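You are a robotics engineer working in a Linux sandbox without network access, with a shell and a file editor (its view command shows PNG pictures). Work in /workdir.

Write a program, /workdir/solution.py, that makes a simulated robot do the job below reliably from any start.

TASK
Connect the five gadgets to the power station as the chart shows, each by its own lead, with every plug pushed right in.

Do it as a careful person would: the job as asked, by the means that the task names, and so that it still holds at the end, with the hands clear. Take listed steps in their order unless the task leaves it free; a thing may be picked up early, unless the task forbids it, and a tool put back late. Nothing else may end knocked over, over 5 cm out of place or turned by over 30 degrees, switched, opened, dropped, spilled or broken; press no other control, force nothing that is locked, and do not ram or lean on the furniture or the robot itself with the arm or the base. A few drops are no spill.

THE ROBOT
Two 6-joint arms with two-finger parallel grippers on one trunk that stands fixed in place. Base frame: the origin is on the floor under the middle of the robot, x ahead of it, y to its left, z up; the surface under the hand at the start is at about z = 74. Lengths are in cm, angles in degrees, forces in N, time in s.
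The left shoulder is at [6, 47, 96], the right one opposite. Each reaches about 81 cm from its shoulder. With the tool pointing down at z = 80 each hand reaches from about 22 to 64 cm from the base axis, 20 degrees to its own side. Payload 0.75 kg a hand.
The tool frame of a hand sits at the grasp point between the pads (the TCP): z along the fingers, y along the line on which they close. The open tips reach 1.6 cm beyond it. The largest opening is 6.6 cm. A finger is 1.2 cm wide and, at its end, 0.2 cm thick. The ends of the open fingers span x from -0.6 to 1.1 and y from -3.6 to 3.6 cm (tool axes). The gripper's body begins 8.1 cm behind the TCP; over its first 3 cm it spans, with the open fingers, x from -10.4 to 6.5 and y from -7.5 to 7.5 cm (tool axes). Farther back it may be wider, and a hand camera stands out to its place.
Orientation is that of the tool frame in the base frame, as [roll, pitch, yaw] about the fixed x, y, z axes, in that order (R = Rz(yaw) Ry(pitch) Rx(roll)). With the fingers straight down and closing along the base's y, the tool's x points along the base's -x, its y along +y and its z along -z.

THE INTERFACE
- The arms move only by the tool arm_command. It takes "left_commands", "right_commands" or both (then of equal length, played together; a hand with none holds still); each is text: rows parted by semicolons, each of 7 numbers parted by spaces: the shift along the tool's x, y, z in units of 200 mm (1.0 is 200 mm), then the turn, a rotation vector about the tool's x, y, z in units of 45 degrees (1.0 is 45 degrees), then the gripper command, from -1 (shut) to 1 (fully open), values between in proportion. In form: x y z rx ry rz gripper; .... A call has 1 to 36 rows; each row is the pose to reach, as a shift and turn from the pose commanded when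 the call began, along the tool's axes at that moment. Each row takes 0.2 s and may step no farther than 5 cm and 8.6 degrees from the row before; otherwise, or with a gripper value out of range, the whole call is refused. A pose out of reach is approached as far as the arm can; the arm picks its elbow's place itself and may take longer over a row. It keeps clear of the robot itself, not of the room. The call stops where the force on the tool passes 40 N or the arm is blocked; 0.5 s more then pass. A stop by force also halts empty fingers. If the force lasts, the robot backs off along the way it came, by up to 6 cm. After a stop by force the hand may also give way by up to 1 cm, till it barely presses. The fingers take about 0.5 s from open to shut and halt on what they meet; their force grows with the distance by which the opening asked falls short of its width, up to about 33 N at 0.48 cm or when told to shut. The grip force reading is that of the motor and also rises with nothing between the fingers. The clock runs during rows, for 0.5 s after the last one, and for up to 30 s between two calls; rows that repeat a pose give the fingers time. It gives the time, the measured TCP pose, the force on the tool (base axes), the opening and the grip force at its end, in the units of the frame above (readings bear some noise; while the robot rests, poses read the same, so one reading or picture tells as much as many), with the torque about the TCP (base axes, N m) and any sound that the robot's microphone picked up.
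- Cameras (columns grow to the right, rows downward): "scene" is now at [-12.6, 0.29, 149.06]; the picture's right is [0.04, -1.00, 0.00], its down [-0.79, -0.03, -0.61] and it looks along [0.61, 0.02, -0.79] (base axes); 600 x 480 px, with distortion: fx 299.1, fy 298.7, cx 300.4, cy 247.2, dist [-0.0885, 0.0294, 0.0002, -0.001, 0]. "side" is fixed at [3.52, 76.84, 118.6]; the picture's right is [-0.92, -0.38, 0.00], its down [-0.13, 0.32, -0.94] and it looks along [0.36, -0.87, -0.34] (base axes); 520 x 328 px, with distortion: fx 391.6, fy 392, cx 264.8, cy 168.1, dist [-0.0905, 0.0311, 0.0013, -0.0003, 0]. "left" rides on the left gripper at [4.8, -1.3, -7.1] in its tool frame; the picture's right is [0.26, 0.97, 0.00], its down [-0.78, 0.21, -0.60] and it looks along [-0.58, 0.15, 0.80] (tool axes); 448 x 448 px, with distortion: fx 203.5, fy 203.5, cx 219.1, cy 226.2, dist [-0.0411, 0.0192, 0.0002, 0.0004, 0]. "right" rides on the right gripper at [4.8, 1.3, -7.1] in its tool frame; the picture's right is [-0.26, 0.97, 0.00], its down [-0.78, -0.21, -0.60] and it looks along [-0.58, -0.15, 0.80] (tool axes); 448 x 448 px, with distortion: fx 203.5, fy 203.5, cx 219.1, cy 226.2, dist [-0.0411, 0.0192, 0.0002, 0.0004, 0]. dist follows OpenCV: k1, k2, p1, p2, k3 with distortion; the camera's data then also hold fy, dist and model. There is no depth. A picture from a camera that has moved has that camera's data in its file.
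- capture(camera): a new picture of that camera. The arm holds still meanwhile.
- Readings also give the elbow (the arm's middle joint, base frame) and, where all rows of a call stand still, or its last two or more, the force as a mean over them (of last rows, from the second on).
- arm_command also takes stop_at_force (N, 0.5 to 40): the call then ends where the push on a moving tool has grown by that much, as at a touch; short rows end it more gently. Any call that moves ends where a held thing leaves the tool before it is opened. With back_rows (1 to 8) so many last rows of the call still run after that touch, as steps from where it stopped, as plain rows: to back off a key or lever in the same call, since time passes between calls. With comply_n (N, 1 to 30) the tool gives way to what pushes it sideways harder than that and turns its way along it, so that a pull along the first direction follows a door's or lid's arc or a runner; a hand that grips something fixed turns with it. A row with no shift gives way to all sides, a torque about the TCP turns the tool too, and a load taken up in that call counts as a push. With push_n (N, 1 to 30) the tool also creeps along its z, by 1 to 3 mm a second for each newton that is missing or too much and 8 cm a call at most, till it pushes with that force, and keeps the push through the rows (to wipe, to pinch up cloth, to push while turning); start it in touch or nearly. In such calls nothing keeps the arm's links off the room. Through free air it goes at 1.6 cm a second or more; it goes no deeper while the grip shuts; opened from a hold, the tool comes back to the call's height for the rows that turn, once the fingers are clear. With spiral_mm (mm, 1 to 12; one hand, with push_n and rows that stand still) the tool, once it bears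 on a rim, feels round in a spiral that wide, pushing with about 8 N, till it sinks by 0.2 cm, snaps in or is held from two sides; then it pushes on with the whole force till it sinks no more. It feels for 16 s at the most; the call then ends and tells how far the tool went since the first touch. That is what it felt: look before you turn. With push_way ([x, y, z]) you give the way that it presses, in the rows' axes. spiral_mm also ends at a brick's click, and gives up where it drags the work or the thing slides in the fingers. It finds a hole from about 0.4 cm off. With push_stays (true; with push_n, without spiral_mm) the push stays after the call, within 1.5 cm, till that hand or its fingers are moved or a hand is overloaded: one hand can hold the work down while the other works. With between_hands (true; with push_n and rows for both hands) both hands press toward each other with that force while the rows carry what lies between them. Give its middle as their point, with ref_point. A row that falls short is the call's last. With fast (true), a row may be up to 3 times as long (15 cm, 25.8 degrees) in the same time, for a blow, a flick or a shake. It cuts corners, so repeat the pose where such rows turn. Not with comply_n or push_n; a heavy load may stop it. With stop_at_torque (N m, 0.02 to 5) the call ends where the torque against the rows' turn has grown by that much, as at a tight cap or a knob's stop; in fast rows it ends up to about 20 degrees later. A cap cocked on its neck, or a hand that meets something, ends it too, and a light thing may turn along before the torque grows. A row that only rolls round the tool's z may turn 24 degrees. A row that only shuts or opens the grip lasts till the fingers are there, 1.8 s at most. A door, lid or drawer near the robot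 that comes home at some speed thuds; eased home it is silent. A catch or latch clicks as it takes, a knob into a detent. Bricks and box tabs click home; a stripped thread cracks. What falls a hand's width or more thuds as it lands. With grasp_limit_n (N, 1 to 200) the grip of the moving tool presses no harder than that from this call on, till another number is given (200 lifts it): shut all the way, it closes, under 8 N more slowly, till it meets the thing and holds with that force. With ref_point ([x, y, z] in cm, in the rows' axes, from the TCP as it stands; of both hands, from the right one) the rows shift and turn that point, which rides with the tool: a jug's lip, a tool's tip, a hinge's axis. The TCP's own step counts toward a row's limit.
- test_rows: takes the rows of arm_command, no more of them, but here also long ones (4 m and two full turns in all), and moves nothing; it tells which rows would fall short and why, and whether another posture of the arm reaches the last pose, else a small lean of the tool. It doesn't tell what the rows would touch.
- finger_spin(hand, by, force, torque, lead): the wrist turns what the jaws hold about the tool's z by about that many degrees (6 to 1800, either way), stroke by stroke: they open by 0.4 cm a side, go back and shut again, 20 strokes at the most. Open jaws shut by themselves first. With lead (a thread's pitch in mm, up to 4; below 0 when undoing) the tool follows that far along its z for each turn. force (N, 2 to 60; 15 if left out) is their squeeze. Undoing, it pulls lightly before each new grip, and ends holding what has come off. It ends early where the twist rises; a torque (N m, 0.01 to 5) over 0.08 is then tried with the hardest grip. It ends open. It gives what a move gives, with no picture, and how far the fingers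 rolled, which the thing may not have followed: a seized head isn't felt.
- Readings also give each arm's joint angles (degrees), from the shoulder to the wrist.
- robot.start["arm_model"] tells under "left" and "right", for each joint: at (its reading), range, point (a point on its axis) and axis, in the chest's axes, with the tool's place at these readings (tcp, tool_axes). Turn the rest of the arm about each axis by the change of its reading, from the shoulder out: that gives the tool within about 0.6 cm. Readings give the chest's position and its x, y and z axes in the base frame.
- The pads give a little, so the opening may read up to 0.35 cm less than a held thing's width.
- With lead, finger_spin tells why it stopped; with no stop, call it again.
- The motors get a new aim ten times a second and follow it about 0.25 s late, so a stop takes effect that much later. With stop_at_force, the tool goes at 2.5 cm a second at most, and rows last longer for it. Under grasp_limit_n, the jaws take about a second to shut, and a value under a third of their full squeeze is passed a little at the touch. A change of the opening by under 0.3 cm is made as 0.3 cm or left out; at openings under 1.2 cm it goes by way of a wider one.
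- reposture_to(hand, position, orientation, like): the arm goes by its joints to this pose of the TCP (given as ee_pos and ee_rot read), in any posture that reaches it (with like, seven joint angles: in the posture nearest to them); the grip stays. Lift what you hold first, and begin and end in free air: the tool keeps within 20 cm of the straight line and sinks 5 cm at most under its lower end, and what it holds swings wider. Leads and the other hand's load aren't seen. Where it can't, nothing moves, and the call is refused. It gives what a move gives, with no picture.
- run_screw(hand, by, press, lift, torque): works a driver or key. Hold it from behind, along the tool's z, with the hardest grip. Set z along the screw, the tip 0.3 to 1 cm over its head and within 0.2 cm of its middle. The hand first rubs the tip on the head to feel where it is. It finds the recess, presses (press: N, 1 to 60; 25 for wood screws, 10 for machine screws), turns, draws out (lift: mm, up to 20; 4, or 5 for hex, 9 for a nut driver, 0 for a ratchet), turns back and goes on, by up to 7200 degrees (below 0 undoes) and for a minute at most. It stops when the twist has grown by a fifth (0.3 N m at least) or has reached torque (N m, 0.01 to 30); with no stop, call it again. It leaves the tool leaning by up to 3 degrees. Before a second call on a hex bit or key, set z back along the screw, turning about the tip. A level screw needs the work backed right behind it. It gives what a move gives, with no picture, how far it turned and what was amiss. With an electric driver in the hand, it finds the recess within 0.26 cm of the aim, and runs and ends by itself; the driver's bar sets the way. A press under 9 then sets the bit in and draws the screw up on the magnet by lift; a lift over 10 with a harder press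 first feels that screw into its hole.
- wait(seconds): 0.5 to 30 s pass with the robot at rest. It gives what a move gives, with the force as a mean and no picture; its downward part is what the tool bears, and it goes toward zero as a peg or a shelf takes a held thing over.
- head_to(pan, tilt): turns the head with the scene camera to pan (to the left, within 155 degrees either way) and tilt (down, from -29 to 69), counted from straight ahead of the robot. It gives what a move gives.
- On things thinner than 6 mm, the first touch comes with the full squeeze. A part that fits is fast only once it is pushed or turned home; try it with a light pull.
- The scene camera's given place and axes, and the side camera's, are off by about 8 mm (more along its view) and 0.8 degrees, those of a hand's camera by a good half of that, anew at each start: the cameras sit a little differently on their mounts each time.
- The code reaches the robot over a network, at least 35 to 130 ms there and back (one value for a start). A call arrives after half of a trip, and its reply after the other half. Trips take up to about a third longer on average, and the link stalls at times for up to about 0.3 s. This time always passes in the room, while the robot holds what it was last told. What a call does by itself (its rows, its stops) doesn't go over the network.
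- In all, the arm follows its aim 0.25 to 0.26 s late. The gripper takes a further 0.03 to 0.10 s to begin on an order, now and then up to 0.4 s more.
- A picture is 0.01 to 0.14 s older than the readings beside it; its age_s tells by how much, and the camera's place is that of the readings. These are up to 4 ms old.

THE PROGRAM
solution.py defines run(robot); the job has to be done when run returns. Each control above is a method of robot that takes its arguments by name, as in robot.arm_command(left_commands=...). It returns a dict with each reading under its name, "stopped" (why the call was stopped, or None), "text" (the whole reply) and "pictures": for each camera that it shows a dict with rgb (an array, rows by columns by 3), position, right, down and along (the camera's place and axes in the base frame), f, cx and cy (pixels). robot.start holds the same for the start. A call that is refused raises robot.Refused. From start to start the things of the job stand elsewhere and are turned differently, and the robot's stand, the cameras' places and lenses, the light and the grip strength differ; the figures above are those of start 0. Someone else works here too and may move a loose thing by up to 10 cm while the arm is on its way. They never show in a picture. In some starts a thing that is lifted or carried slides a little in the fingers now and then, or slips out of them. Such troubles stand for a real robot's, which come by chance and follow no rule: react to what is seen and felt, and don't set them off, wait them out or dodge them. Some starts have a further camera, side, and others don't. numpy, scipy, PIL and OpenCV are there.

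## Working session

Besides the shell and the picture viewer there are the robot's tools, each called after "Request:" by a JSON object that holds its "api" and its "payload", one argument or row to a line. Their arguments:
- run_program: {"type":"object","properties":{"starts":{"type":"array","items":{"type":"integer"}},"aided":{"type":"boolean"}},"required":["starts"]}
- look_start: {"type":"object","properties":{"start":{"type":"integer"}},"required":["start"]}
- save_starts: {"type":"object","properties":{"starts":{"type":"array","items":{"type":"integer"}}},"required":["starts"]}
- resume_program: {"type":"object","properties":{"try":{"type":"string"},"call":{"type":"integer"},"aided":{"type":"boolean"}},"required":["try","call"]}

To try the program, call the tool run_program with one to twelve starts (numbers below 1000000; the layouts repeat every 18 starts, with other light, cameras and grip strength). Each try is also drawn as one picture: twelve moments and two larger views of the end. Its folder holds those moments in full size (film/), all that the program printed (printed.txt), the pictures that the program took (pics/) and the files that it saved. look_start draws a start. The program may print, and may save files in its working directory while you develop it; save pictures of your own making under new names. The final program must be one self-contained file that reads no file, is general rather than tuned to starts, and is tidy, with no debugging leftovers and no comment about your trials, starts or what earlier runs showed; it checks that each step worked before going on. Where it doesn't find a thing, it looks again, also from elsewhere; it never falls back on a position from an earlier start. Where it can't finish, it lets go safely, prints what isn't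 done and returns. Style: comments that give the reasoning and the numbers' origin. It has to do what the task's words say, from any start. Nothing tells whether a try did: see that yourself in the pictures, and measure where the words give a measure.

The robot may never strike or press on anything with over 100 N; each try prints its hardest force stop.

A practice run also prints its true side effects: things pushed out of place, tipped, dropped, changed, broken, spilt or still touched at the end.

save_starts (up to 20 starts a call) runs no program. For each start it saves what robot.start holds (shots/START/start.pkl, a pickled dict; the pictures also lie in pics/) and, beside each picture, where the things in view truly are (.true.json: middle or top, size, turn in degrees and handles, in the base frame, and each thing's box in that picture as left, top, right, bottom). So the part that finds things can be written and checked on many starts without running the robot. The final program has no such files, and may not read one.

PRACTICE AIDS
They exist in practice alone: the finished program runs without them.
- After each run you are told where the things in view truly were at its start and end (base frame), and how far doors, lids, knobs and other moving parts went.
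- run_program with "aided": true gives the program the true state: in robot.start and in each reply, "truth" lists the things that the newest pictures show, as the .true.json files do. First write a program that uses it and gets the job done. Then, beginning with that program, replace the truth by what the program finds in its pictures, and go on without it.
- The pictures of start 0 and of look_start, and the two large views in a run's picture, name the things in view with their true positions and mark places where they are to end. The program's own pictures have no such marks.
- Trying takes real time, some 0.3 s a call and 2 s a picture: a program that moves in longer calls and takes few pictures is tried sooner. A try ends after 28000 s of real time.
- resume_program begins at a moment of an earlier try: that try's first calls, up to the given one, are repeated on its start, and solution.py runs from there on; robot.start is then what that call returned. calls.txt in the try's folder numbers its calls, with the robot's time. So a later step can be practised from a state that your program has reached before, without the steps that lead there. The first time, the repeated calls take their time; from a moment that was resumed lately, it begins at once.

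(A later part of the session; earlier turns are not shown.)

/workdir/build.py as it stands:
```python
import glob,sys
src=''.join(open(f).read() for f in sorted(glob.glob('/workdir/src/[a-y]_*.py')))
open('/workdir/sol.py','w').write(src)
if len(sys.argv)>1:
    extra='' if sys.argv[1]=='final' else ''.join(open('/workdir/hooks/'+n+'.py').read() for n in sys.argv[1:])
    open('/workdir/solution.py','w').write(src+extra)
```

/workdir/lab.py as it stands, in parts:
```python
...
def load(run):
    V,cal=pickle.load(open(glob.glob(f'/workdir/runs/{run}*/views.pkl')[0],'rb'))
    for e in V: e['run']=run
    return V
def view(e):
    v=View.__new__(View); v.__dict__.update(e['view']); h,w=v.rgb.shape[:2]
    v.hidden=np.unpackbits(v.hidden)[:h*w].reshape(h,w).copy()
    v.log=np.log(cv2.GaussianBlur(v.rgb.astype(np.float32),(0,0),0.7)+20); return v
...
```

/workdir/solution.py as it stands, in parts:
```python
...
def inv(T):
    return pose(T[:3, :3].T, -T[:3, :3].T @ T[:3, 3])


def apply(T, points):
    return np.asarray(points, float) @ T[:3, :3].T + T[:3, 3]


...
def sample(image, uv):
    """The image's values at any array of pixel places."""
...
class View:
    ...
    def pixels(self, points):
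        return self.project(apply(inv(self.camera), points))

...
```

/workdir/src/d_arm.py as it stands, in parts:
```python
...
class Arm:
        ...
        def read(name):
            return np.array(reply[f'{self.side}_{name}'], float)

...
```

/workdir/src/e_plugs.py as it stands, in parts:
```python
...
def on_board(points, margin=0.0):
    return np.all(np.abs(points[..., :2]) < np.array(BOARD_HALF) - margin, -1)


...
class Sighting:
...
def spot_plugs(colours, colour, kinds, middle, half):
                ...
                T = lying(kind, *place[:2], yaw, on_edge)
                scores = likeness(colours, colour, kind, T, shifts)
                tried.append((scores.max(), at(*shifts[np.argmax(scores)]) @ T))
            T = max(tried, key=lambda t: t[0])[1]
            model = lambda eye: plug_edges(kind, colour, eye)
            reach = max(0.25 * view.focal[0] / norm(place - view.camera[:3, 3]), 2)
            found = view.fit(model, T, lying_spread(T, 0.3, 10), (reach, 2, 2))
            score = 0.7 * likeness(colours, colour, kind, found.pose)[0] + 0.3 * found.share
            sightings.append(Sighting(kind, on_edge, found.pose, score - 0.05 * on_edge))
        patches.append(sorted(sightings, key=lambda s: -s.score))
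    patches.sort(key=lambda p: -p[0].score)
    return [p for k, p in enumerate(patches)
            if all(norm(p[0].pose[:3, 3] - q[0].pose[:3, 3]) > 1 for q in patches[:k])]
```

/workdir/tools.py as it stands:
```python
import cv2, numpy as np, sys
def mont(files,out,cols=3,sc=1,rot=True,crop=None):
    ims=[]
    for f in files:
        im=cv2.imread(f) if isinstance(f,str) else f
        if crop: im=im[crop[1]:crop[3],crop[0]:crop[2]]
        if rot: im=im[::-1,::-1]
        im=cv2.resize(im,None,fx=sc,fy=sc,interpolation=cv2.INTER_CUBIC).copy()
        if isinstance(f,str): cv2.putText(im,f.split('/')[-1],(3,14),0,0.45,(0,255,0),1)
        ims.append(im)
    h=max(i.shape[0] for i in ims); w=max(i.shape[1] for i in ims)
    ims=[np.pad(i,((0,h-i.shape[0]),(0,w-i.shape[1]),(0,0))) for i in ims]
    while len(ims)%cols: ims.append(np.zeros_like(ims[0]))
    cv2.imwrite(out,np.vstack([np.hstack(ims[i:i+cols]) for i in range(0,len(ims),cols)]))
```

```bash
cd /workdir && python3 - <<'EOF'
s=open('src/e_plugs.py').read()
s=s.replace("""            sightings.append(Sighting(kind, on_edge, found.pose, score - 0.05 * on_edge))""","""            # Plugs are rarely on edge; shadows on the grey table can pass for black or white.
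            score -= 0.05 * on_edge + 0.2 * (colour in ('black', 'white') and not on_board(place))
            sightings.append(Sighting(kind, on_edge, found.pose, score))""")
open('src/e_plugs.py','w').write(s)
EOF
python3 build.py rec plan
```

```text
(no output)
```

Request:
{"api": "run_program", "payload": {
  "starts": [2,0,3],
  "aided": true
}}

```text
start 2: the program crashed; ended at 868 s after 667 calls; force stops 2, the hardest at 40 N; side effects: none; picture: runs/016_start2/film.png
truly, at the start (base frame, cm): red charging lead middle [27.2, -20.5, 75.1]; red wide plug middle [38.6, -17.6, 75.3], turned -90.0 degrees; red small plug middle [38.6, -23.4, 75.5], turned -90.0 degrees; yellow charging lead middle [27.2, 20.0, 75.1]; yellow wide plug middle [38.6, 22.9, 75.3], turned -90.0 degrees; yellow small plug middle [38.5, 17.1, 75.3], turned -90.0 degrees; black charging lead middle [27.2, 6.5, 75.1]; black wide plug middle [38.6, 9.4, 75.3], turned -90.0 degrees; black small plug middle [38.6, 3.6, 75.5], turned -90.0 degrees; white charging lead middle [27.2, -34.0, 75.1]; white wide plug middle [38.6, -31.1, 75.3], turned -90.0 degrees; white small plug middle [38.5, -36.9, 75.3], turned -90.0 degrees; purple charging lead middle [27.2, -7.0, 75.1]; purple wide plug middle [38.6, -4.1, 75.3], turned -90.0 degrees; purple small plug middle [38.5, -9.9, 75.3], turned -90.0 degrees; charging board middle [37.7, -7.0, 76.0], turned -90.0 degrees
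truly, at the end (base frame, cm): red charging lead middle [35.6, -10.6, 76.1]; red wide plug middle [40.6, 2.7, 78.1], turned -85.0 degrees; red small plug middle [49.3, -20.1, 77.1], turned -90.0 degrees; yellow charging lead middle [27.2, 20.0, 75.1]; yellow wide plug middle [38.6, 22.9, 75.3], turned -90.0 degrees; yellow small plug middle [38.5, 17.1, 75.3], turned -90.0 degrees; black charging lead middle [28.5, -0.7, 75.5]; black wide plug middle [38.1, -4.7, 75.6], turned -106.0 degrees; black small plug middle [39.4, 4.9, 75.5], turned -61.0 degrees; white charging lead middle [29.0, -34.8, 75.1]; white wide plug middle [38.7, -31.1, 75.3], turned -90.0 degrees; white small plug middle [41.4, -34.9, 75.3], turned -84.0 degrees; purple charging lead middle [31.3, -10.7, 75.7]; purple wide plug middle [41.5, -12.4, 78.1], turned -89.0 degrees; purple small plug middle [40.7, -18.4, 75.3], turned -109.0 degrees; battery pack middle [51.8, -38.9, 76.9], turned -93.0 degrees
[50 t63] aside white small plug
[74 t91] direct purple small plug right 15
[119 t139] result purple small plug True 10 [-0.7  -0.03 -0.12]
[127 t152] direct purple wide plug right 15
[176 t206] result purple wide plug True 14 [-1.21  0.02 -0.03]
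[184 t219] aside black small plug
[208 t248] direct red wide plug right 20
  [222] heard: pop
  [261] STOP stopped in row 2 (right hand): the force on the tool passed its limit at 40 N (the readings are from after the stop); the commanded pose is now the me
[261 t308] result red wide plug False 18 [-0.73  0.14  0.03]
the red wide plug did not snap in
[271 t325] direct red wide plug left 15
[321 t380] result red wide plug True 15 [-1.1  -0.26 -0.02]
the red small plug is not to be seen
[356 t439] direct red small plug right 15
[407 t496] result red small plug True 16 [-1.36  0.12 -0.11]
the black small plug is not to be seen
the black small plug is not to be seen
[475 t607] relay black wide plug left 20 [2.  3.5 0. ] 0.0
[499 t639] direct black wide plug right 15
[543 t684] result black wide plug False 10 [0.01 0.12 0.23]
the black wide plug did not snap in
[554 t700] direct black wide plug right 15
  [607] STOP stopped in row 3 (right hand): the force on the tool passed its limit at 40 N (the readings are from after the stop); the commanded pose is now the me
[607 t759] result black wide plug False 18 [-0.67  0.11  0.03]
the black wide plug did not snap in
the board with the station is not to be seen
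the board with the station is not to be seen
the board with the station is not to be seen
the board with the station is not to be seen
the board with the station is not to be seen
the board with the station is not to be seen
the board with the station is not to be seen
the board with the station is not to be seen
real 566.1360242366791 sim 868.2 calls 667
Traceback (most recent call last):
  File "solution.py", line 1290, in run
    job.survey()
    ~~~~~~~~~~^^
  File "solution.py", line 951, in survey
    view = self.overview()
  File "solution.py", line 865, in overview
    raise Setback('the board with the station is not to be seen')
<run_path>.Setback: the board with the station is not to be seen

start 0: the program crashed; ended at 644 s after 517 calls; force stops 1, the hardest at 40 N; side effects: none; picture: runs/016_start0/film.png
truly, at the start (base frame, cm): red charging lead middle [27.2, -15.5, 75.1]; red wide plug middle [38.6, -12.6, 75.3], turned -90.0 degrees; red small plug middle [38.6, -18.4, 75.5], turned -90.0 degrees; yellow charging lead middle [27.2, 25.0, 75.1]; yellow wide plug middle [38.6, 27.9, 75.3], turned -90.0 degrees; yellow small plug middle [38.5, 22.1, 75.3], turned -90.0 degrees; black charging lead middle [27.2, 11.5, 75.1]; black wide plug middle [38.6, 14.4, 75.3], turned -90.0 degrees; black small plug middle [38.6, 8.6, 75.5], turned -90.0 degrees; white charging lead middle [27.2, -29.0, 75.1]; white wide plug middle [38.6, -26.1, 75.3], turned -90.0 degrees; white small plug middle [38.5, -31.9, 75.3], turned -90.0 degrees; purple charging lead middle [27.2, -2.0, 75.1]; purple wide plug middle [38.6, 0.9, 75.3], turned -90.0 degrees; purple small plug middle [38.5, -4.9, 75.3], turned -90.0 degrees; charging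 board middle [37.7, -2.0, 76.0], turned -90.0 degrees
truly, at the end (base frame, cm): red charging lead middle [38.5, -5.0, 75.9]; red wide plug middle [44.9, 8.9, 78.2], turned -89.0 degrees; red small plug middle [49.4, -18.7, 75.5], turned -124.0 degrees; yellow charging lead middle [27.3, 25.0, 75.1]; yellow wide plug middle [38.7, 27.9, 75.3], turned -90.0 degrees; yellow small plug middle [38.6, 22.1, 75.3], turned -90.0 degrees; black charging lead middle [37.8, -13.2, 75.6]; black wide plug middle [38.2, -0.3, 75.5], turned 113.0 degrees; black small plug middle [49.4, -24.3, 77.1], turned -91.0 degrees; white charging lead middle [29.4, -30.1, 75.1]; white wide plug middle [39.3, -26.1, 75.3], turned -85.0 degrees; white small plug middle [41.6, -29.9, 75.3], turned -83.0 degrees; purple charging lead middle [36.6, -20.1, 75.7]; purple wide plug middle [44.7, -6.5, 78.0], turned -86.0 degrees; purple small plug middle [45.8, -34.2, 76.4], turned -94.0 degrees; charging board middle [38.3, -1.9, 76.0], turned -90.0 degrees
[50 t62] aside white small plug
[74 t91] direct purple small plug right 15
[119 t140] result purple small plug True 10 [-0.64 -0.06 -0.09]
[127 t153] direct purple wide plug right 15
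[179 t213] result purple wide plug True 17 [-0.95  0.18 -0.06]
[187 t226] aside red small plug
[213 t258] relay black small plug left 17 [-2. -3.  0.] 0.0
[237 t290] direct black small plug right 15
[293 t355] result black small plug True 21 [-1.12 -0.02 -0.16]
[301 t368] direct black wide plug left 15
  [349] STOP stopped in row 2 (left hand): the force on the tool passed its limit at 40 N (the readings are from after the stop); the commanded pose is now the mea
[349 t422] result black wide plug False 13 [-0.71 -0.09  0.1 ]
the black wide plug did not snap in
[359 t439] direct black wide plug left 13
[417 t515] result black wide plug False 23 [-0.32 -0.   -0.  ]
  [419] heard: pop
the black wide plug did not snap in
[430 t535] relay red wide plug right 18 [-2.   7.5  0. ] 0.0
[454 t568] direct red wide plug left 15
[507 t628] result red wide plug True 18 [-1.2   0.01 -0.03]
real 437.6288983821869 sim 643.8 calls 517
Traceback (most recent call last):
  File "solution.py", line 1289, in run
    else: job.connect(P[n])
          ~~~~~~~~~~~^^^^^^
  File "solution.py", line 1194, in connect
    tilt = max(self.least_tilt(arm, place), self.least_tilt(arm, plug.pose))
TypeError: '>' not supported between instances of 'NoneType' and 'int'

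start 3: the program crashed; ended at 1527 s after 1141 calls; force stops 6, the hardest at 40 N; side effects: none; picture: runs/016_start3/film.png
truly, at the start (base frame, cm): red charging lead middle [32.2, -10.5, 75.1]; red wide plug middle [43.6, -7.6, 75.3], turned -90.0 degrees; red small plug middle [43.6, -13.4, 75.5], turned -90.0 degrees; yellow charging lead middle [32.2, 30.0, 75.1]; yellow wide plug middle [43.6, 32.9, 75.3], turned -90.0 degrees; yellow small plug middle [43.5, 27.1, 75.3], turned -90.0 degrees; black charging lead middle [32.2, 16.5, 75.1]; black wide plug middle [43.6, 19.4, 75.3], turned -90.0 degrees; black small plug middle [43.6, 13.6, 75.5], turned -90.0 degrees; white charging lead middle [32.2, -24.0, 75.1]; white wide plug middle [43.6, -21.1, 75.3], turned -90.0 degrees; white small plug middle [43.5, -26.9, 75.3], turned -90.0 degrees; purple charging lead middle [32.2, 3.0, 75.1]; purple wide plug middle [43.6, 5.9, 75.3], turned -90.0 degrees; purple small plug middle [43.5, 0.1, 75.3], turned -90.0 degrees; charging board middle [42.7, 3.0, 76.0], turned -90.0 degrees
truly, at the end (base frame, cm): red charging lead middle [37.8, -2.0, 75.2]; red wide plug middle [44.3, 12.8, 75.4], turned -51.0 degrees; red small plug middle [49.7, -12.3, 75.5], turned -109.0 degrees; yellow charging lead middle [41.9, 33.5, 75.6]; yellow wide plug middle [49.6, 34.5, 75.3], turned -117.0 degrees; yellow small plug middle [55.3, 33.6, 77.1], turned -90.0 degrees; black charging lead middle [38.4, 2.9, 75.7]; black wide plug middle [47.6, 5.4, 75.6], turned -125.0 degrees; black small plug middle [40.9, -7.7, 75.7], turned -59.0 degrees; white charging lead middle [41.0, 12.8, 76.0]; white wide plug middle [43.4, 2.6, 75.4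], turned 103.0 degrees; white small plug middle [56.2, 22.9, 77.1], turned 93.0 degrees; purple charging lead middle [35.4, -2.7, 75.5]; purple wide plug middle [49.6, -1.6, 78.0], turned -83.0 degrees; purple small plug middle [39.7, -12.8, 75.3], turned -98.0 degrees; travel speaker middle [59.5, 33.6, 78.6], turned -90.0 degrees
41 t865] direct red wide plug left 15
  [663] STOP stopped in row 2 (left hand): the force on the tool passed its limit at 40 N (the readings are from after the stop); the commanded pose is now the mea
the left arm met something
[672 t903] direct red small plug right 15
  [726] STOP stopped in row 4 (right hand): the force on the tool passed its limit at 40 N (the readings are from after the stop); the commanded pose is now the me
[726 t967] result red small plug False 19 [-0.82 -0.03  0.01]
the red small plug did not snap in
[736 t986] direct red small plug right 15
[786 t1043] result red small plug False 16 [-1.11  0.01 -0.35]
the red small plug did not snap in
[797 t1064] relay white wide plug right 15 [0.  0.5 0. ] 30.0
[821 t1103] direct white wide plug left 24
[858 t1141] result white wide plug False 4 [0.36 0.22 0.35]
the white wide plug did not snap in
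[867 t1160] direct white wide plug left 24
  [881] heard: pop
  [916] STOP stopped in row 2 (left hand): the force on the tool passed its limit at 40 N (the readings are from after the stop); the commanded pose is now the mea
[916 t1216] result white wide plug False 14 [-0.61 -0.09  0.  ]
the white wide plug did not snap in
[928 t1239] relay white small plug right 21 [ 3. -2.  0.] 0.0
[952 t1278] direct white small plug left 15
  [1001] STOP stopped in row 3 (left hand): the force on the tool passed its limit at 40 N (the readings are from after the stop); the commanded pose is now the mea
[1001 t1336] result white small plug False 14 [-0.8  -0.04 -0.04]
the white small plug did not snap in
[1011 t1354] direct white small plug left 15
[1062 t1415] result white small plug True 16 [-0.94 -0.15 -0.22]
[1070 t1430] direct yellow small plug left 15
[1119 t1486] result yellow small plug True 14 [-0.96 -0.   -0.22]
the board with the station is not to be seen
the board with the station is not to be seen
real 1104.907765865326 sim 1526.3 calls 1141
Traceback (most recent call last):
  File "solution.py", line 1290, in run
    job.survey()
    ~~~~~~~~~~^^
  File "solution.py", line 951, in survey
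    view = self.overview()
  File "solution.py", line 865, in overview
    raise Setback('the board with the station is not to be seen')
<run_path>.Setback: the board with the station is not to be seen
```

```bash
cd /workdir; ls -la --time-style=full-iso runs/016_start*/views.pkl runs/016_start*/solution.py| cut -c30-; head -32 runs/016_start3/printed.txt | cut -c1-110; cat >> lab.py <<'EOF'
def top(e,per=6,x0=-21,x1=17,y=40,label=None):
    v=view(e); xs=np.arange(x1,x0,-1/per); ys=np.arange(y,-y,-1/per)
    P=np.stack(np.meshgrid(xs,ys,[0.3],indexing='ij'),-1)[:,:,0]; uv=v.pixels(P)
    im=sample(v.rgb,uv)[...,::-1]*((apply(inv(v.camera),P)[...,2]>2)[...,None]); im=(255*(im/255.)**0.85).astype(np.uint8).copy()
    cv2.putText(im,label or str(e['n']),(3,14),0,0.45,(0,0,0),2); return im
def tops(run,out='tmp/b.png',cols=3,sel=slice(None),per=6):
    mont([top(e,per) for e in load(run) if e['tag']=='survey'][sel],out,cols,1,rot=False)
EOF
./py -c "
from lab import *
tops('016_start0',sel=slice(1,13),per=5.5)"
```

```text
62558 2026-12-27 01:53:39.628176088 +0000 runs/016_start0/solution.py
70046 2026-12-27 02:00:57.851286284 +0000 runs/016_start0/views.pkl
62558 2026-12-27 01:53:39.192841244 +0000 runs/016_start2/solution.py
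34494 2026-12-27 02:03:05.927290965 +0000 runs/016_start2/views.pkl
62558 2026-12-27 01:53:39.345250415 +0000 runs/016_start3/solution.py
46574 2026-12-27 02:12:04.823310661 +0000 runs/016_start3/views.pkl
[50 t67] aside white small plug
[74 t98] direct purple small plug right 15
[121 t158] result purple small plug True 11 [-0.76 -0.01 -0.11]
[129 t172] direct purple wide plug right 20
  [176] STOP stopped in row 3 (right hand): the force on the tool passed its limit at 40 N (the readings are f
[176 t229] result purple wide plug False 11 [-0.71  0.11  0.06]
the purple wide plug did not snap in
[186 t247] direct purple wide plug right 21
[239 t310] result purple wide plug True 18 [-1.11  0.01  0.01]
[247 t324] direct black wide plug left 15
  [299] STOP stopped in row 4 (left hand): the force on the tool passed its limit at 40 N (the readings are fr
[299 t386] result black wide plug False 17 [-0.59 -0.01  0.02]
the black wide plug did not snap in
[309 t402] direct black wide plug left 15
[366 t471] result black wide plug True 22 [-1.02 -0.14 -0.03]
[376 t489] relay black small plug left 15 [-2.  -3.5  0. ] 0.0
[402 t526] relay black small plug left 15 [2. 0. 0.] 15.0
[426 t561] direct black small plug right 22
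[485 t638] result black small plug False 23 [-1.04 -0.03 -0.02]
the black small plug did not snap in
the black small plug is not to be seen
[522 t704] relay red wide plug right 15 [-2.  -0.5  0. ] 0.0
[548 t740] relay red wide plug right 19 [-2.   0.5  0. ] 0.0
  [562] heard: pop
[572 t774] direct red wide plug left 15
[630 t845] result red wide plug False 23 [-0.82  0.04  0.01]
the red wide plug did not snap in
[641 t865] direct red wide plug left 15
  [663] STOP stopped in row 2 (left hand): the force on the tool passed its limit at 40 N (the readings are fr
the left arm met something
[672 t903] direct red small plug right 15
  [726] STOP stopped in row 4 (right hand): the force on the tool passed its limit at 40 N (the readings are f
```

View /workdir/tmp/b.png

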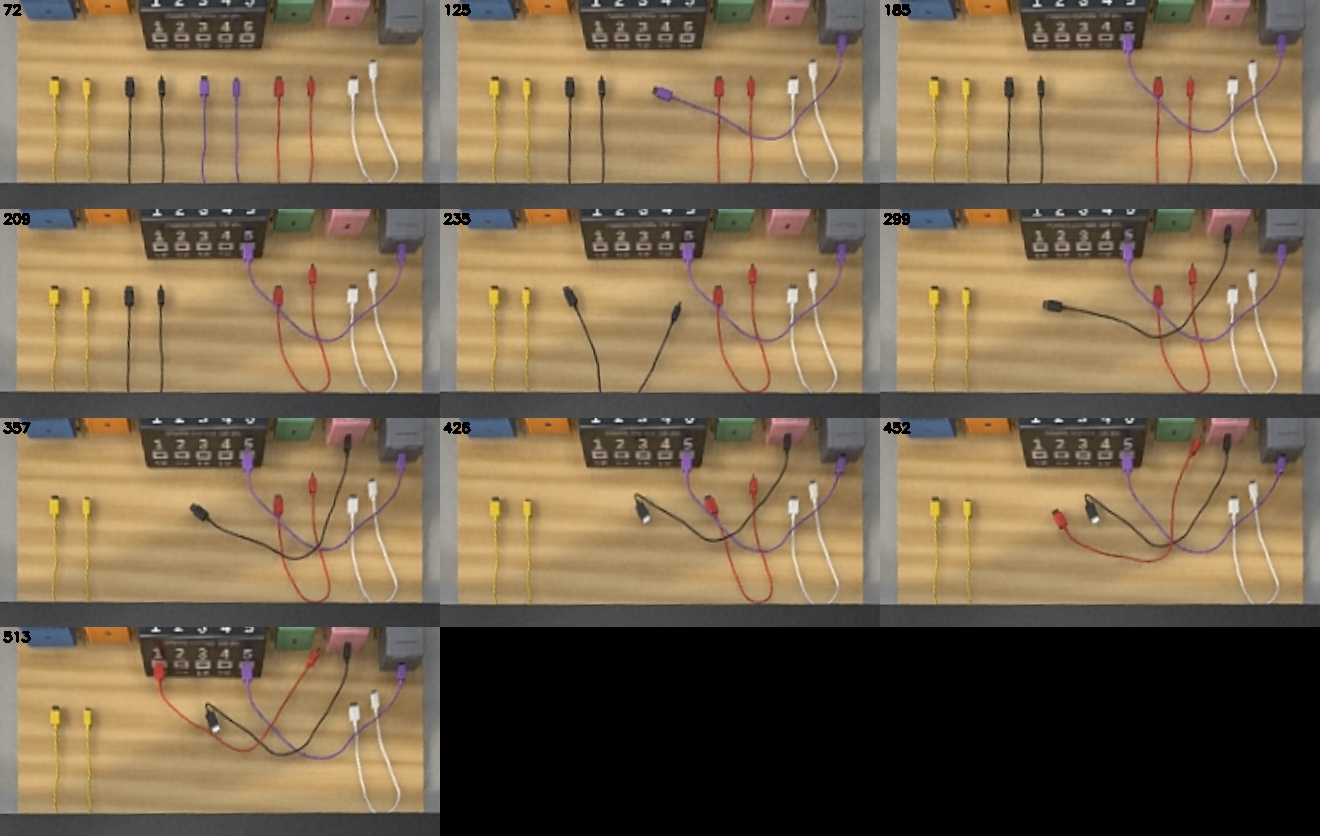

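```bash
cd /workdir && ls && wc -l src/* hooks/* && cat build.py && cat src/a_geom.py src/b_things.py
```

```text
__pycache__
ba.py
build.py
chart.py
dev.py
dev2.py
dyn.py
fing.py
fing2.py
fing3.py
gt.py
hooks
kin.py
kin2.py
lab.py
pics
py
rect.py
runs
scn.py
shots
sol.py
solution.py
src
start0
tmp
tools.py
vis.py
   93 src/a_geom.py
  184 src/b_things.py
  140 src/c_view.py
  210 src/d_arm.py
  146 src/e_plugs.py
  443 src/g_job.py
   45 hooks/aid.py
   31 hooks/plan.py
   47 hooks/rec.py
 1339 total
import glob,sys
src=''.join(open(f).read() for f in sorted(glob.glob('/workdir/src/[a-y]_*.py')))
open('/workdir/sol.py','w').write(src)
if len(sys.argv)>1:
    extra='' if sys.argv[1]=='final' else ''.join(open('/workdir/hooks/'+n+'.py').read() for n in sys.argv[1:])
    open('/workdir/solution.py','w').write(src+extra)
"""Connects five gadgets to the power station as the chart shows.

Lengths are in cm, forces in N and angles in degrees, except in rotation vectors.
Unless said otherwise, places are in the frame of the board that carries everything:
origin in the middle of its top, x away from the robot, y to the left, z up.
"""
import itertools

import cv2
import numpy as np
from scipy.optimize import least_squares, linear_sum_assignment
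from scipy.spatial.transform import Rotation

X, Y, Z = AXES = np.eye(3)


class Setback(Exception):
    """A step did not work; it can be tried again after a fresh look."""


# ------------------------------------------------------------------ geometry

def unit(v):
    v = np.asarray(v, float)
    return v / np.maximum(np.linalg.norm(v, axis=-1, keepdims=True), 1e-9)


def norm(v):
    return float(np.linalg.norm(v))


def turn(vector):
    return Rotation.from_rotvec(vector).as_matrix()


def about(axis, degrees):
    return turn(axis * np.radians(degrees))


def pose(axes=AXES, place=(0, 0, 0)):
    T = np.eye(4)
    T[:3, :3], T[:3, 3] = axes, place
    return T


def at(x, y, z):
    return pose(AXES, (x, y, z))


def inv(T):
    return pose(T[:3, :3].T, -T[:3, :3].T @ T[:3, 3])


def apply(T, points):
    return np.asarray(points, float) @ T[:3, :3].T + T[:3, 3]


def moved(T, step):
    """T shifted by step[:3] and turned about its own origin by step[3:]."""
    return pose(turn(step[3:]) @ T[:3, :3], T[:3, 3] + step[:3])


def step_to(A, B):
    """The step that moves pose A to pose B."""
    return np.r_[B[:3, 3] - A[:3, 3], Rotation.from_matrix(B[:3, :3] @ A[:3, :3].T).as_rotvec()]


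def squared_up(axes):
    u, _, v = np.linalg.svd(np.asarray(axes, float))
    return u @ v


def heading(T):
    return float(np.degrees(np.arctan2(T[1, 0], T[0, 0])))


def hand_axes(tilt, yaw=0.0):
    """Fingers down, closing across the heading yaw, their tips tilted towards it."""
    return about(Z, yaw) @ about(Y, -tilt) @ np.diag([-1.0, 1.0, -1.0])


def spread(shift, degrees, lever=(0, 0, 0), axes=AXES):
    """Covariance of a step, from deviations along and about the given axes.

    lever leads from the point about which the thing may turn to its origin.
    """
    sigma = np.r_[np.broadcast_to(shift, 3), np.radians(np.broadcast_to(degrees, 3))]
    A = np.eye(6)
    A[:3, 3:] = np.cross(AXES, lever).T
    A = A @ np.kron(np.eye(2), axes) * np.maximum(sigma, 1e-4)
    return A @ A.T


# ---------------------------------------------------------------- the things
# All sizes were measured on the kit, by fitting its edges in many pictures at once.

# An edge is sought as a step in a weighted sum of log R, G, B that is larger inside the
# thing than around it. Weights that sum to about zero are blind to shadows.
LIGHT = np.ones(3) / 3
CONTRAST = {
    'blue': (-.7, 0, .7), 'orange': (.9, 0, -.7), 'green': (-1, 1, 0), 'pink': (.4, -1.1, .7),
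    'grey': (-.9, 0, .7), 'dark': (-.6, -.2, .2), 'wood': (1, 0, -1), 'glass': (-.6, .1, .6),
    'yellow': (.5, .5, -1), 'black': (-.9, 0, .5), 'purple': (0, -.8, .8),
    'red': (.7, -.9, 0), 'white': (-.3, 0, .9)}

BOARD_HALF = (20.0, 37.0)
BOARD_THICKNESS = 0.9
TABLE_Z = 74.0              # in the base frame, from the robot's description

# The housings sit in cradles on the board: x and y of the middle of the front face,
# (depth, width, height), edge radius, colour, and the plug that they take.
HOUSINGS = {
    'station': (7.95, 3.0, (11.0, 21.0, 8.45), 0.49, 'dark', 'wide'),
    'speaker': (13.35, 30.55, (5.5, 9.0, 7.52), 0.75, 'blue', 'flat'),
    'clock': (14.35, 20.05, (4.5, 7.78, 7.52), 0.63, 'orange', 'flat'),
    'fan': (12.85, -12.95, (6.0, 6.63, 4.58), 0.69, 'green', 'barrel'),
    'night light': (12.25, -22.45, (6.6, 6.66, 4.69), 0.61, 'pink', 'barrel'),
    'battery': (8.85, -31.95, (10.0, 6.86, 4.08), 0.72, 'grey', 'flat')}
GADGETS = [name for name in HOUSINGS if name != 'station']
TOPS = {'fan': 10.2, 'night light': 9.2}    # with the head and the dome on them
PORT_PITCH, PORT_Z, SOCKET_Z = 3.8, 3.2, 2.2

LEADS = ('red', 'yellow', 'black', 'white', 'purple')
CORD_LENGTH, CORD_RADIUS = 40.0, 0.175
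# A plug's frame: origin in the middle of its body, x towards its nose, y across its width.
BODY_LENGTH, SLEEVE_LENGTH, SLEEVE_RADII = 2.6, 0.9, (0.32, 0.24)
# kind: body (width, height, edge radius), nose (length, width, height, edge radius),
# and the opening that the gripper reads when it holds the body.
PLUGS = {
    'wide': ((1.7, 0.9, 0.3), (0.9, 1.2, 0.45, 0.03), 1.59),
    'flat': ((1.3, 0.8, 0.25), (0.7, 0.83, 0.26, 0.12), 1.19),
    'barrel': ((1.2, 1.2, 0.45), (1.0, 0.55, 0.55, 0.27), 1.08)}

# One finger in the tool frame, y counted outward from its pad; triangulated from the hand's
# camera at several openings. First its outline as (from, to, inward, samples), then two
# convex hulls that cover it.
FINGER_EDGES = (((0.55, 0.22, 1.28), (1.32, 1.56, -2.2), (-1, -0.3, -0.3), 12),
                ((0.19, 0.17, 1.57), (-0.32, 0.15, 1.56), (0, 1, -1), 3),
                ((-0.66, 0.15, 1.28), (-2.41, 0.56, -4.85), (0, 1, 0), 16))
FINGER_HULLS = (
    np.array([[0.48, 0.15, 1.6], [-0.58, 0.05, 1.6], [0.48, 0, 1.6], [-2.5, 0.55, -5.2],
              [1.55, 1.9, -3.2], [1.9, 0.6, -5.2]]),
    np.array([[1.55, 1.9, -3.2], [1.7, 2.8, -3.6], [1.9, 3.4, -4.3], [2.0, 3.6, -5.2],
              [2.2, 4.6, -8.0], [1.9, 0.5, -5.2], [-2.5, 0.5, -5.2], [-2.5, 0.9, -8.1],
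              [1.9, 0.8, -8.1]]))
# The face of the gripper's body that is nearest the fingers, from the robot's description.
PALM = np.array(list(itertools.product(np.linspace(-10.4, 6.5, 7), np.linspace(-7.5, 7.5, 7), [-8.1])))
FINGERTIP = np.array([0, 0, 1.6])
WRIST = np.array([0, 0, -20.0])
FULL_OPENING = 6.6


def line(a, b, inward, contrast, count):
    """Samples of an edge, one a row: point, direction, inward direction, contrast."""
    a, b = np.asarray(a, float), np.asarray(b, float)
    rest = np.r_[unit(b - a), inward, contrast]
    return np.c_[np.linspace(a, b, count), np.tile(rest, (count, 1))]


def rectangle(middle, u, v, contrast, count):
    """The edges of a flat rectangle with half sides u and v, short of its corners."""
    return np.vstack([line(middle + s * a - 0.6 * b, middle + s * a + 0.6 * b, -s * unit(a),
                           contrast, count) for a, b in ((u, v), (v, u)) for s in (1, -1)])


def outline(middle, size, radius, eye, contrast, spacing=0.45, most=7):
    """The silhouette of a box with rounded edges, as seen from eye."""
    core = np.maximum(np.asarray(size) / 2 - radius, 1e-3)
    edges = []
    for k, sa, sb in itertools.product(range(3), (1, -1), (1, -1)):
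        a, b = (k + 1) % 3, (k + 2) % 3
        p = middle + sa * core[a] * AXES[a] + sb * core[b] * AXES[b]
        out = unit((p - eye)[a] * AXES[b] - (p - eye)[b] * AXES[a])
        if out[a] * sa * out[b] * sb >= 0:
            out = out * np.sign(out[a] * sa + out[b] * sb)
            reach = 0.85 * core[k] * AXES[k]
            count = int(np.clip(2 * core[k] / spacing, 2, most))
            edges.append(line(p + radius * out - reach, p + radius * out + reach, -out,
                              contrast, count))
    return np.vstack(edges)


def placed(edges, T):
    R = T[:3, :3].T
    return np.c_[apply(T, edges[:, :3]), edges[:, 3:6] @ R, edges[:, 6:9] @ R, edges[:, 9:]]


def socket_pose(name, port=3):
    """Where a socket's mouth belongs. Port 1 is the leftmost; gadgets have one socket."""
    x, y = HOUSINGS[name][:2]
    return at(x, y + (3 - port) * PORT_PITCH, PORT_Z if name == 'station' else SOCKET_Z)


def housing_edges(name, eye):
    x, y, _, radius, colour, kind = HOUSINGS[name]
    edges = [outline(*housing_box(name), radius, eye, CONTRAST[colour],
                     most=14 if name == 'station' else 7)]
    mouth = socket_pose(name)[:3, 3]
    if kind == 'wide':          # each port is a dark hole in a light frame
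        for port in range(1, 6):
            mouth = socket_pose(name, port)[:3, 3]
            edges += [rectangle(mouth, 1.305 * Y, 0.853 * Z, 0.7 * LIGHT, 4),
                      rectangle(mouth, 0.655 * Y, 0.26 * Z, -0.7 * LIGHT, 3)]
    elif kind == 'flat':
        edges.append(rectangle(mouth, 0.433 * Y, 0.153 * Z, -0.7 * LIGHT, 3))
    else:
        rim = np.array([about(X, a) @ Y for a in range(0, 360, 30)])
        edges.append(np.c_[mouth + 0.282 * rim, np.cross(rim, X), -rim,
                           np.tile(-0.7 * LIGHT, (len(rim), 1))])
    if name == 'clock':         # its display
        edges.append(rectangle(np.array([x, y, 5.4]), 3.156 * Y, 1.532 * Z, CONTRAST['glass'], 5))
    return np.vstack(edges)


def crossings(eye, points, middle, size):
    """Whether each ray from eye through a point meets a box, and if so before the point."""
    ray = points - eye
    ray = np.where(np.abs(ray) < 1e-6, 1e-6, ray)
    a, b = (middle - size / 2 - eye) / ray, (middle + size / 2 - eye) / ray
    enter, leave = np.minimum(a, b).max(1), np.maximum(a, b).min(1)
    meets = (enter < leave) & (enter > 0)
    return meets, meets & (enter < 0.97)


def housing_box(name):
    x, y, size = HOUSINGS[name][:3]
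    return np.array([x + size[0] / 2, y, size[2] / 2]), np.array(size)


def behind_housings(eye, points, margin=-0.45):
    hidden = np.zeros(len(points), bool)
    for name in HOUSINGS:
        middle, size = housing_box(name)
        hidden |= crossings(eye, points, middle, size + 2 * margin)[1 if margin < 0 else 0]
    return hidden


def board_edges(eye):
    """The board's rim and all the housings."""
    (dx, dy), wood = BOARD_HALF, CONTRAST['wood']
    edges = [line((-18, s * dy, 0), (12, s * dy, 0), -s * Y, wood, 12) for s in (1, -1)]
    edges.append(line((-dx, -35, 0), (-dx, 35, 0), X, wood, 20))
    edges = np.vstack(edges + [housing_edges(name, eye) for name in HOUSINGS])
    return edges[~behind_housings(eye, edges[:, :3])]


def finger_edges(opening):
    edges = []
    for mirror in ((1, 1, 1), (1, -1, 1)):
        for a, b, inward, count in FINGER_EDGES:
            a, b = (a + opening / 2 * Y) * mirror, (b + opening / 2 * Y) * mirror
            edges.append(line(a, b, np.multiply(inward, mirror), -LIGHT, count))
    return np.vstack(edges)


def plug_edges(kind, colour, eye, with_nose=True):
    """A plug's silhouette: body, the cord's tapering sleeve, and the metal nose."""
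    (width, height, radius), nose, _ = PLUGS[kind]
    size, contrast = np.array([BODY_LENGTH, width, height]), CONTRAST[colour]
    body = outline(np.zeros(3), size, radius, eye, contrast, spacing=0.2, most=9)
    root, end = -BODY_LENGTH / 2 * X, -(BODY_LENGTH / 2 + SLEEVE_LENGTH) * X
    sleeve_box = (root + end) / 2, np.array([SLEEVE_LENGTH, 0.75, 0.75])
    body = body[~crossings(eye, body[:, :3], *sleeve_box)[0]]
    side = unit(np.cross(X, eye))
    rest = [line(root - 0.1 * X + s * SLEEVE_RADII[0] * side, end + s * SLEEVE_RADII[1] * side,
                 -s * side, contrast, 5) for s in (1, -1)]
    if with_nose:
        middle = (BODY_LENGTH + nose[0]) / 2 * X
        rest.append(outline(middle, nose[:3], nose[3], eye, CONTRAST['grey'], spacing=0.2))
    rest = np.vstack(rest)
    return np.vstack([body, rest[~crossings(eye, rest[:, :3], np.zeros(3), size + 0.06)[0]]])


def box_corners(middle, size):
    return middle + np.array(list(itertools.product((-0.5, 0.5), repeat=3))) * size
```

```bash
cd /workdir && cat src/c_view.py
```

```text
# ------------------------------------------------------------------ pictures

def sample(image, uv):
    """The image's values at any array of pixel places."""
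    uv = np.asarray(uv, np.float32)
    count = uv.size // 2
    table = np.zeros((-(-count // 1024) * 1024, 2), np.float32)
    table[:count] = uv.reshape(-1, 2)
    out = cv2.remap(image, table.reshape(-1, 1024, 2), None, cv2.INTER_LINEAR,
                    borderMode=cv2.BORDER_REPLICATE)
    return out.reshape((-1,) + image.shape[2:])[:count].reshape(uv.shape[:-1] + image.shape[2:])


def camera_pose(picture):
    axes = np.array([picture['right'], picture['down'], picture['along']]).T
    return pose(squared_up(axes), picture['position'])


class Fit:
    """A pose found in a picture, its covariance, and how many edge samples agree with it."""

    def __init__(self, found, cov, agreeing, visible):
        self.pose, self.cov, self.agreeing, self.visible = found, cov, agreeing, visible
        self.share = agreeing / max(visible, 1)


class View:
    """A picture, its camera's pose, and a mask of what the hand hides in it."""

    def __init__(self, picture):
        self.rgb = np.asarray(picture['rgb'])[:, :, :3]
        self.focal = np.array([picture['f'], picture.get('fy', picture['f'])])
        self.centre = np.array([picture['cx'], picture['cy']])
        self.distortion = np.array(picture.get('dist', np.zeros(5)), float)
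        self.given = self.camera = camera_pose(picture)
        # The offset of 20 grey levels keeps the grain of dark parts from making edges.
        self.log = np.log(cv2.GaussianBlur(self.rgb.astype(np.float32), (0, 0), 0.7) + 20)
        self.hidden = np.zeros(self.rgb.shape[:2], np.uint8)

    def project(self, points, limit=9.0):
        """Pixel places of points in the camera's frame."""
        xy = np.clip(points[..., :2] / np.maximum(points[..., 2:], 0.5), -30, 30)
        x, y = xy[..., 0], xy[..., 1]
        k1, k2, p1, p2, k3 = self.distortion
        r2 = np.minimum(x * x + y * y, limit)
        scale = 1 + r2 * (k1 + r2 * (k2 + r2 * k3))
        return np.stack([x * scale + 2 * p1 * x * y + p2 * (r2 + 2 * x * x),
                         y * scale + p1 * (r2 + 2 * y * y) + 2 * p2 * x * y],
                        -1) * self.focal + self.centre

    def pixels(self, points):
        return self.project(apply(inv(self.camera), points))

    def shows(self, uv):
        inside = np.all((uv > 3) & (uv < np.array(self.hidden.shape[::-1]) - 4), -1)
        return inside & (sample(self.hidden, uv) == 0)

    def hide(self, hull, margin):
        """Masks a convex thing, given by its corners in the camera's frame."""
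        share = np.linspace(0, 1, 4)[:, None, None, None]
        points = (hull[:, None] + (hull[None] - hull[:, None]) * share).reshape(-1, 3)
        corners = cv2.convexHull(np.round(self.project(points, 1.2)).astype(np.int32))
        cv2.fillConvexPoly(self.hidden, corners, 1)
        cv2.polylines(self.hidden, [corners], True, 1, 2 * margin + 1)

    def lay_out(self, model, T):
        """The model's edges at pose T, with their pixel places and inward normals."""
        relative = inv(self.camera) @ T
        edges = model(inv(relative)[:3, 3])
        seen = placed(edges, relative)
        uv = self.project(seen[:, :3])
        along = unit(self.project(seen[:, :3] + 0.02 * seen[:, 3:6]) - uv)
        normal = np.c_[-along[:, 1], along[:, 0]]
        inward = self.project(seen[:, :3] + 0.02 * seen[:, 6:9]) - uv
        normal *= np.sign(np.sum(normal * inward, 1))[:, None]
        ahead = seen[:, 2] > 2
        return edges[ahead], uv[ahead], normal[ahead]

    def nearest_steps(self, uv, normal, contrast, reach):
        """Offset and height of the best step within reach pixels along each normal."""
        offset = np.arange(-reach - 1.5, reach + 1.6, 0.5)
        strip = sample(self.log, uv[:, None] + offset[None, :, None] * normal[:, None])
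        profile = np.einsum('nkc,nc->nk', strip, contrast)
        rise, offset = profile[:, 4:] - profile[:, :-4], offset[2:-2]
        k = 1 + np.argmax((rise * (1 - 0.4 * (offset / reach) ** 2))[:, 1:-1], 1)
        i = np.arange(len(k))
        k = (k + (rise[i, k + 1] > rise[i, k]) * (k < len(offset) - 2)
             - (rise[i, k - 1] > rise[i, k]) * (k > 1))
        a, b, c = rise[i, k - 1], rise[i, k], rise[i, k + 1]
        peak = (b >= a) & (b >= c)
        return offset[k] + 0.25 * (a - c) / np.minimum(a - 2 * b + c, -1e-6) * peak, b * peak

    def fit(self, model, guess, cov, reaches=(4, 3, 2), start=None):
        """Moves a model from its guessed pose onto the picture's edges (a Kalman update).

        Edges are good to about 0.3 pixels, but neighbours err alike, so each counts as 0.7.
        """
        prior = information = np.linalg.inv(cov)
        step = np.zeros(6) if start is None else step_to(guess, start)
        for reach in reaches:
            edges, uv, normal = self.lay_out(model, moved(guess, step))
            visible = self.shows(uv) if len(uv) else np.zeros(0, bool)
            if visible.sum() < 4:
                return Fit(guess, cov, 0, 0)
            offset, height = self.nearest_steps(uv, normal, edges[:, 9:], reach)
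            use = visible & (height > 0.06)
            points, normal = edges[use, :3], normal[use]
            found = uv[use] + offset[use, None] * normal

            def misses(s):
                return np.sum((self.pixels(apply(moved(guess, s), points)) - found) * normal, 1)

            for _ in range(3):
                miss = misses(step)
                J = np.array([(misses(step + 1e-4 * d) - miss) / 1e-4 for d in np.eye(6)]).T
                weight = (np.minimum(height[use] / 0.2, 1) / 0.7) ** 2 / (1 + (4 * miss / reach) ** 2)
                information = prior + J.T @ (J * weight[:, None])
                step = step - np.linalg.solve(information, J.T @ (weight * miss) + prior @ step)
        agreeing = int(np.sum(np.abs(misses(step)) < 0.8))
        return Fit(moved(guess, step), np.linalg.inv(information), agreeing, int(visible.sum()))

    def search(self, model, guess, cov, tries=4000, keep=4, reaches=(8, 6, 4, 3, 2)):
        """Like fit, for a guess that may be far off: it starts from the best of many poses."""
        edges, uv, normal = self.lay_out(model, guess)
        if len(edges) < 4:
            return Fit(guess, cov, 0, 0)
        steps = np.random.default_rng(0).multivariate_normal(np.zeros(6), cov, tries)
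        smooth, scores = cv2.GaussianBlur(self.log, (0, 0), 1.5), []
        arms = edges[:, :3] @ guess[:3, :3].T
        for part in np.array_split(steps, max(tries // 500, 1)):
            points = arms @ turn(part[:, 3:]).transpose(0, 2, 1) + part[:, None, :3]
            uv = self.pixels(points + guess[:3, 3])
            rise = np.sum((sample(smooth, uv + 3 * normal) - sample(smooth, uv - 3 * normal))
                          * edges[:, 9:], -1)
            scores.append(np.sum(np.clip(rise, -0.1, 0.3) * self.shows(uv), 1))
        best = steps[np.argsort(-np.concatenate(scores))[:keep]]
        fits = [self.fit(model, guess, cov, reaches, moved(guess, s)) for s in best]
        return max(fits, key=lambda f: f.agreeing)
```

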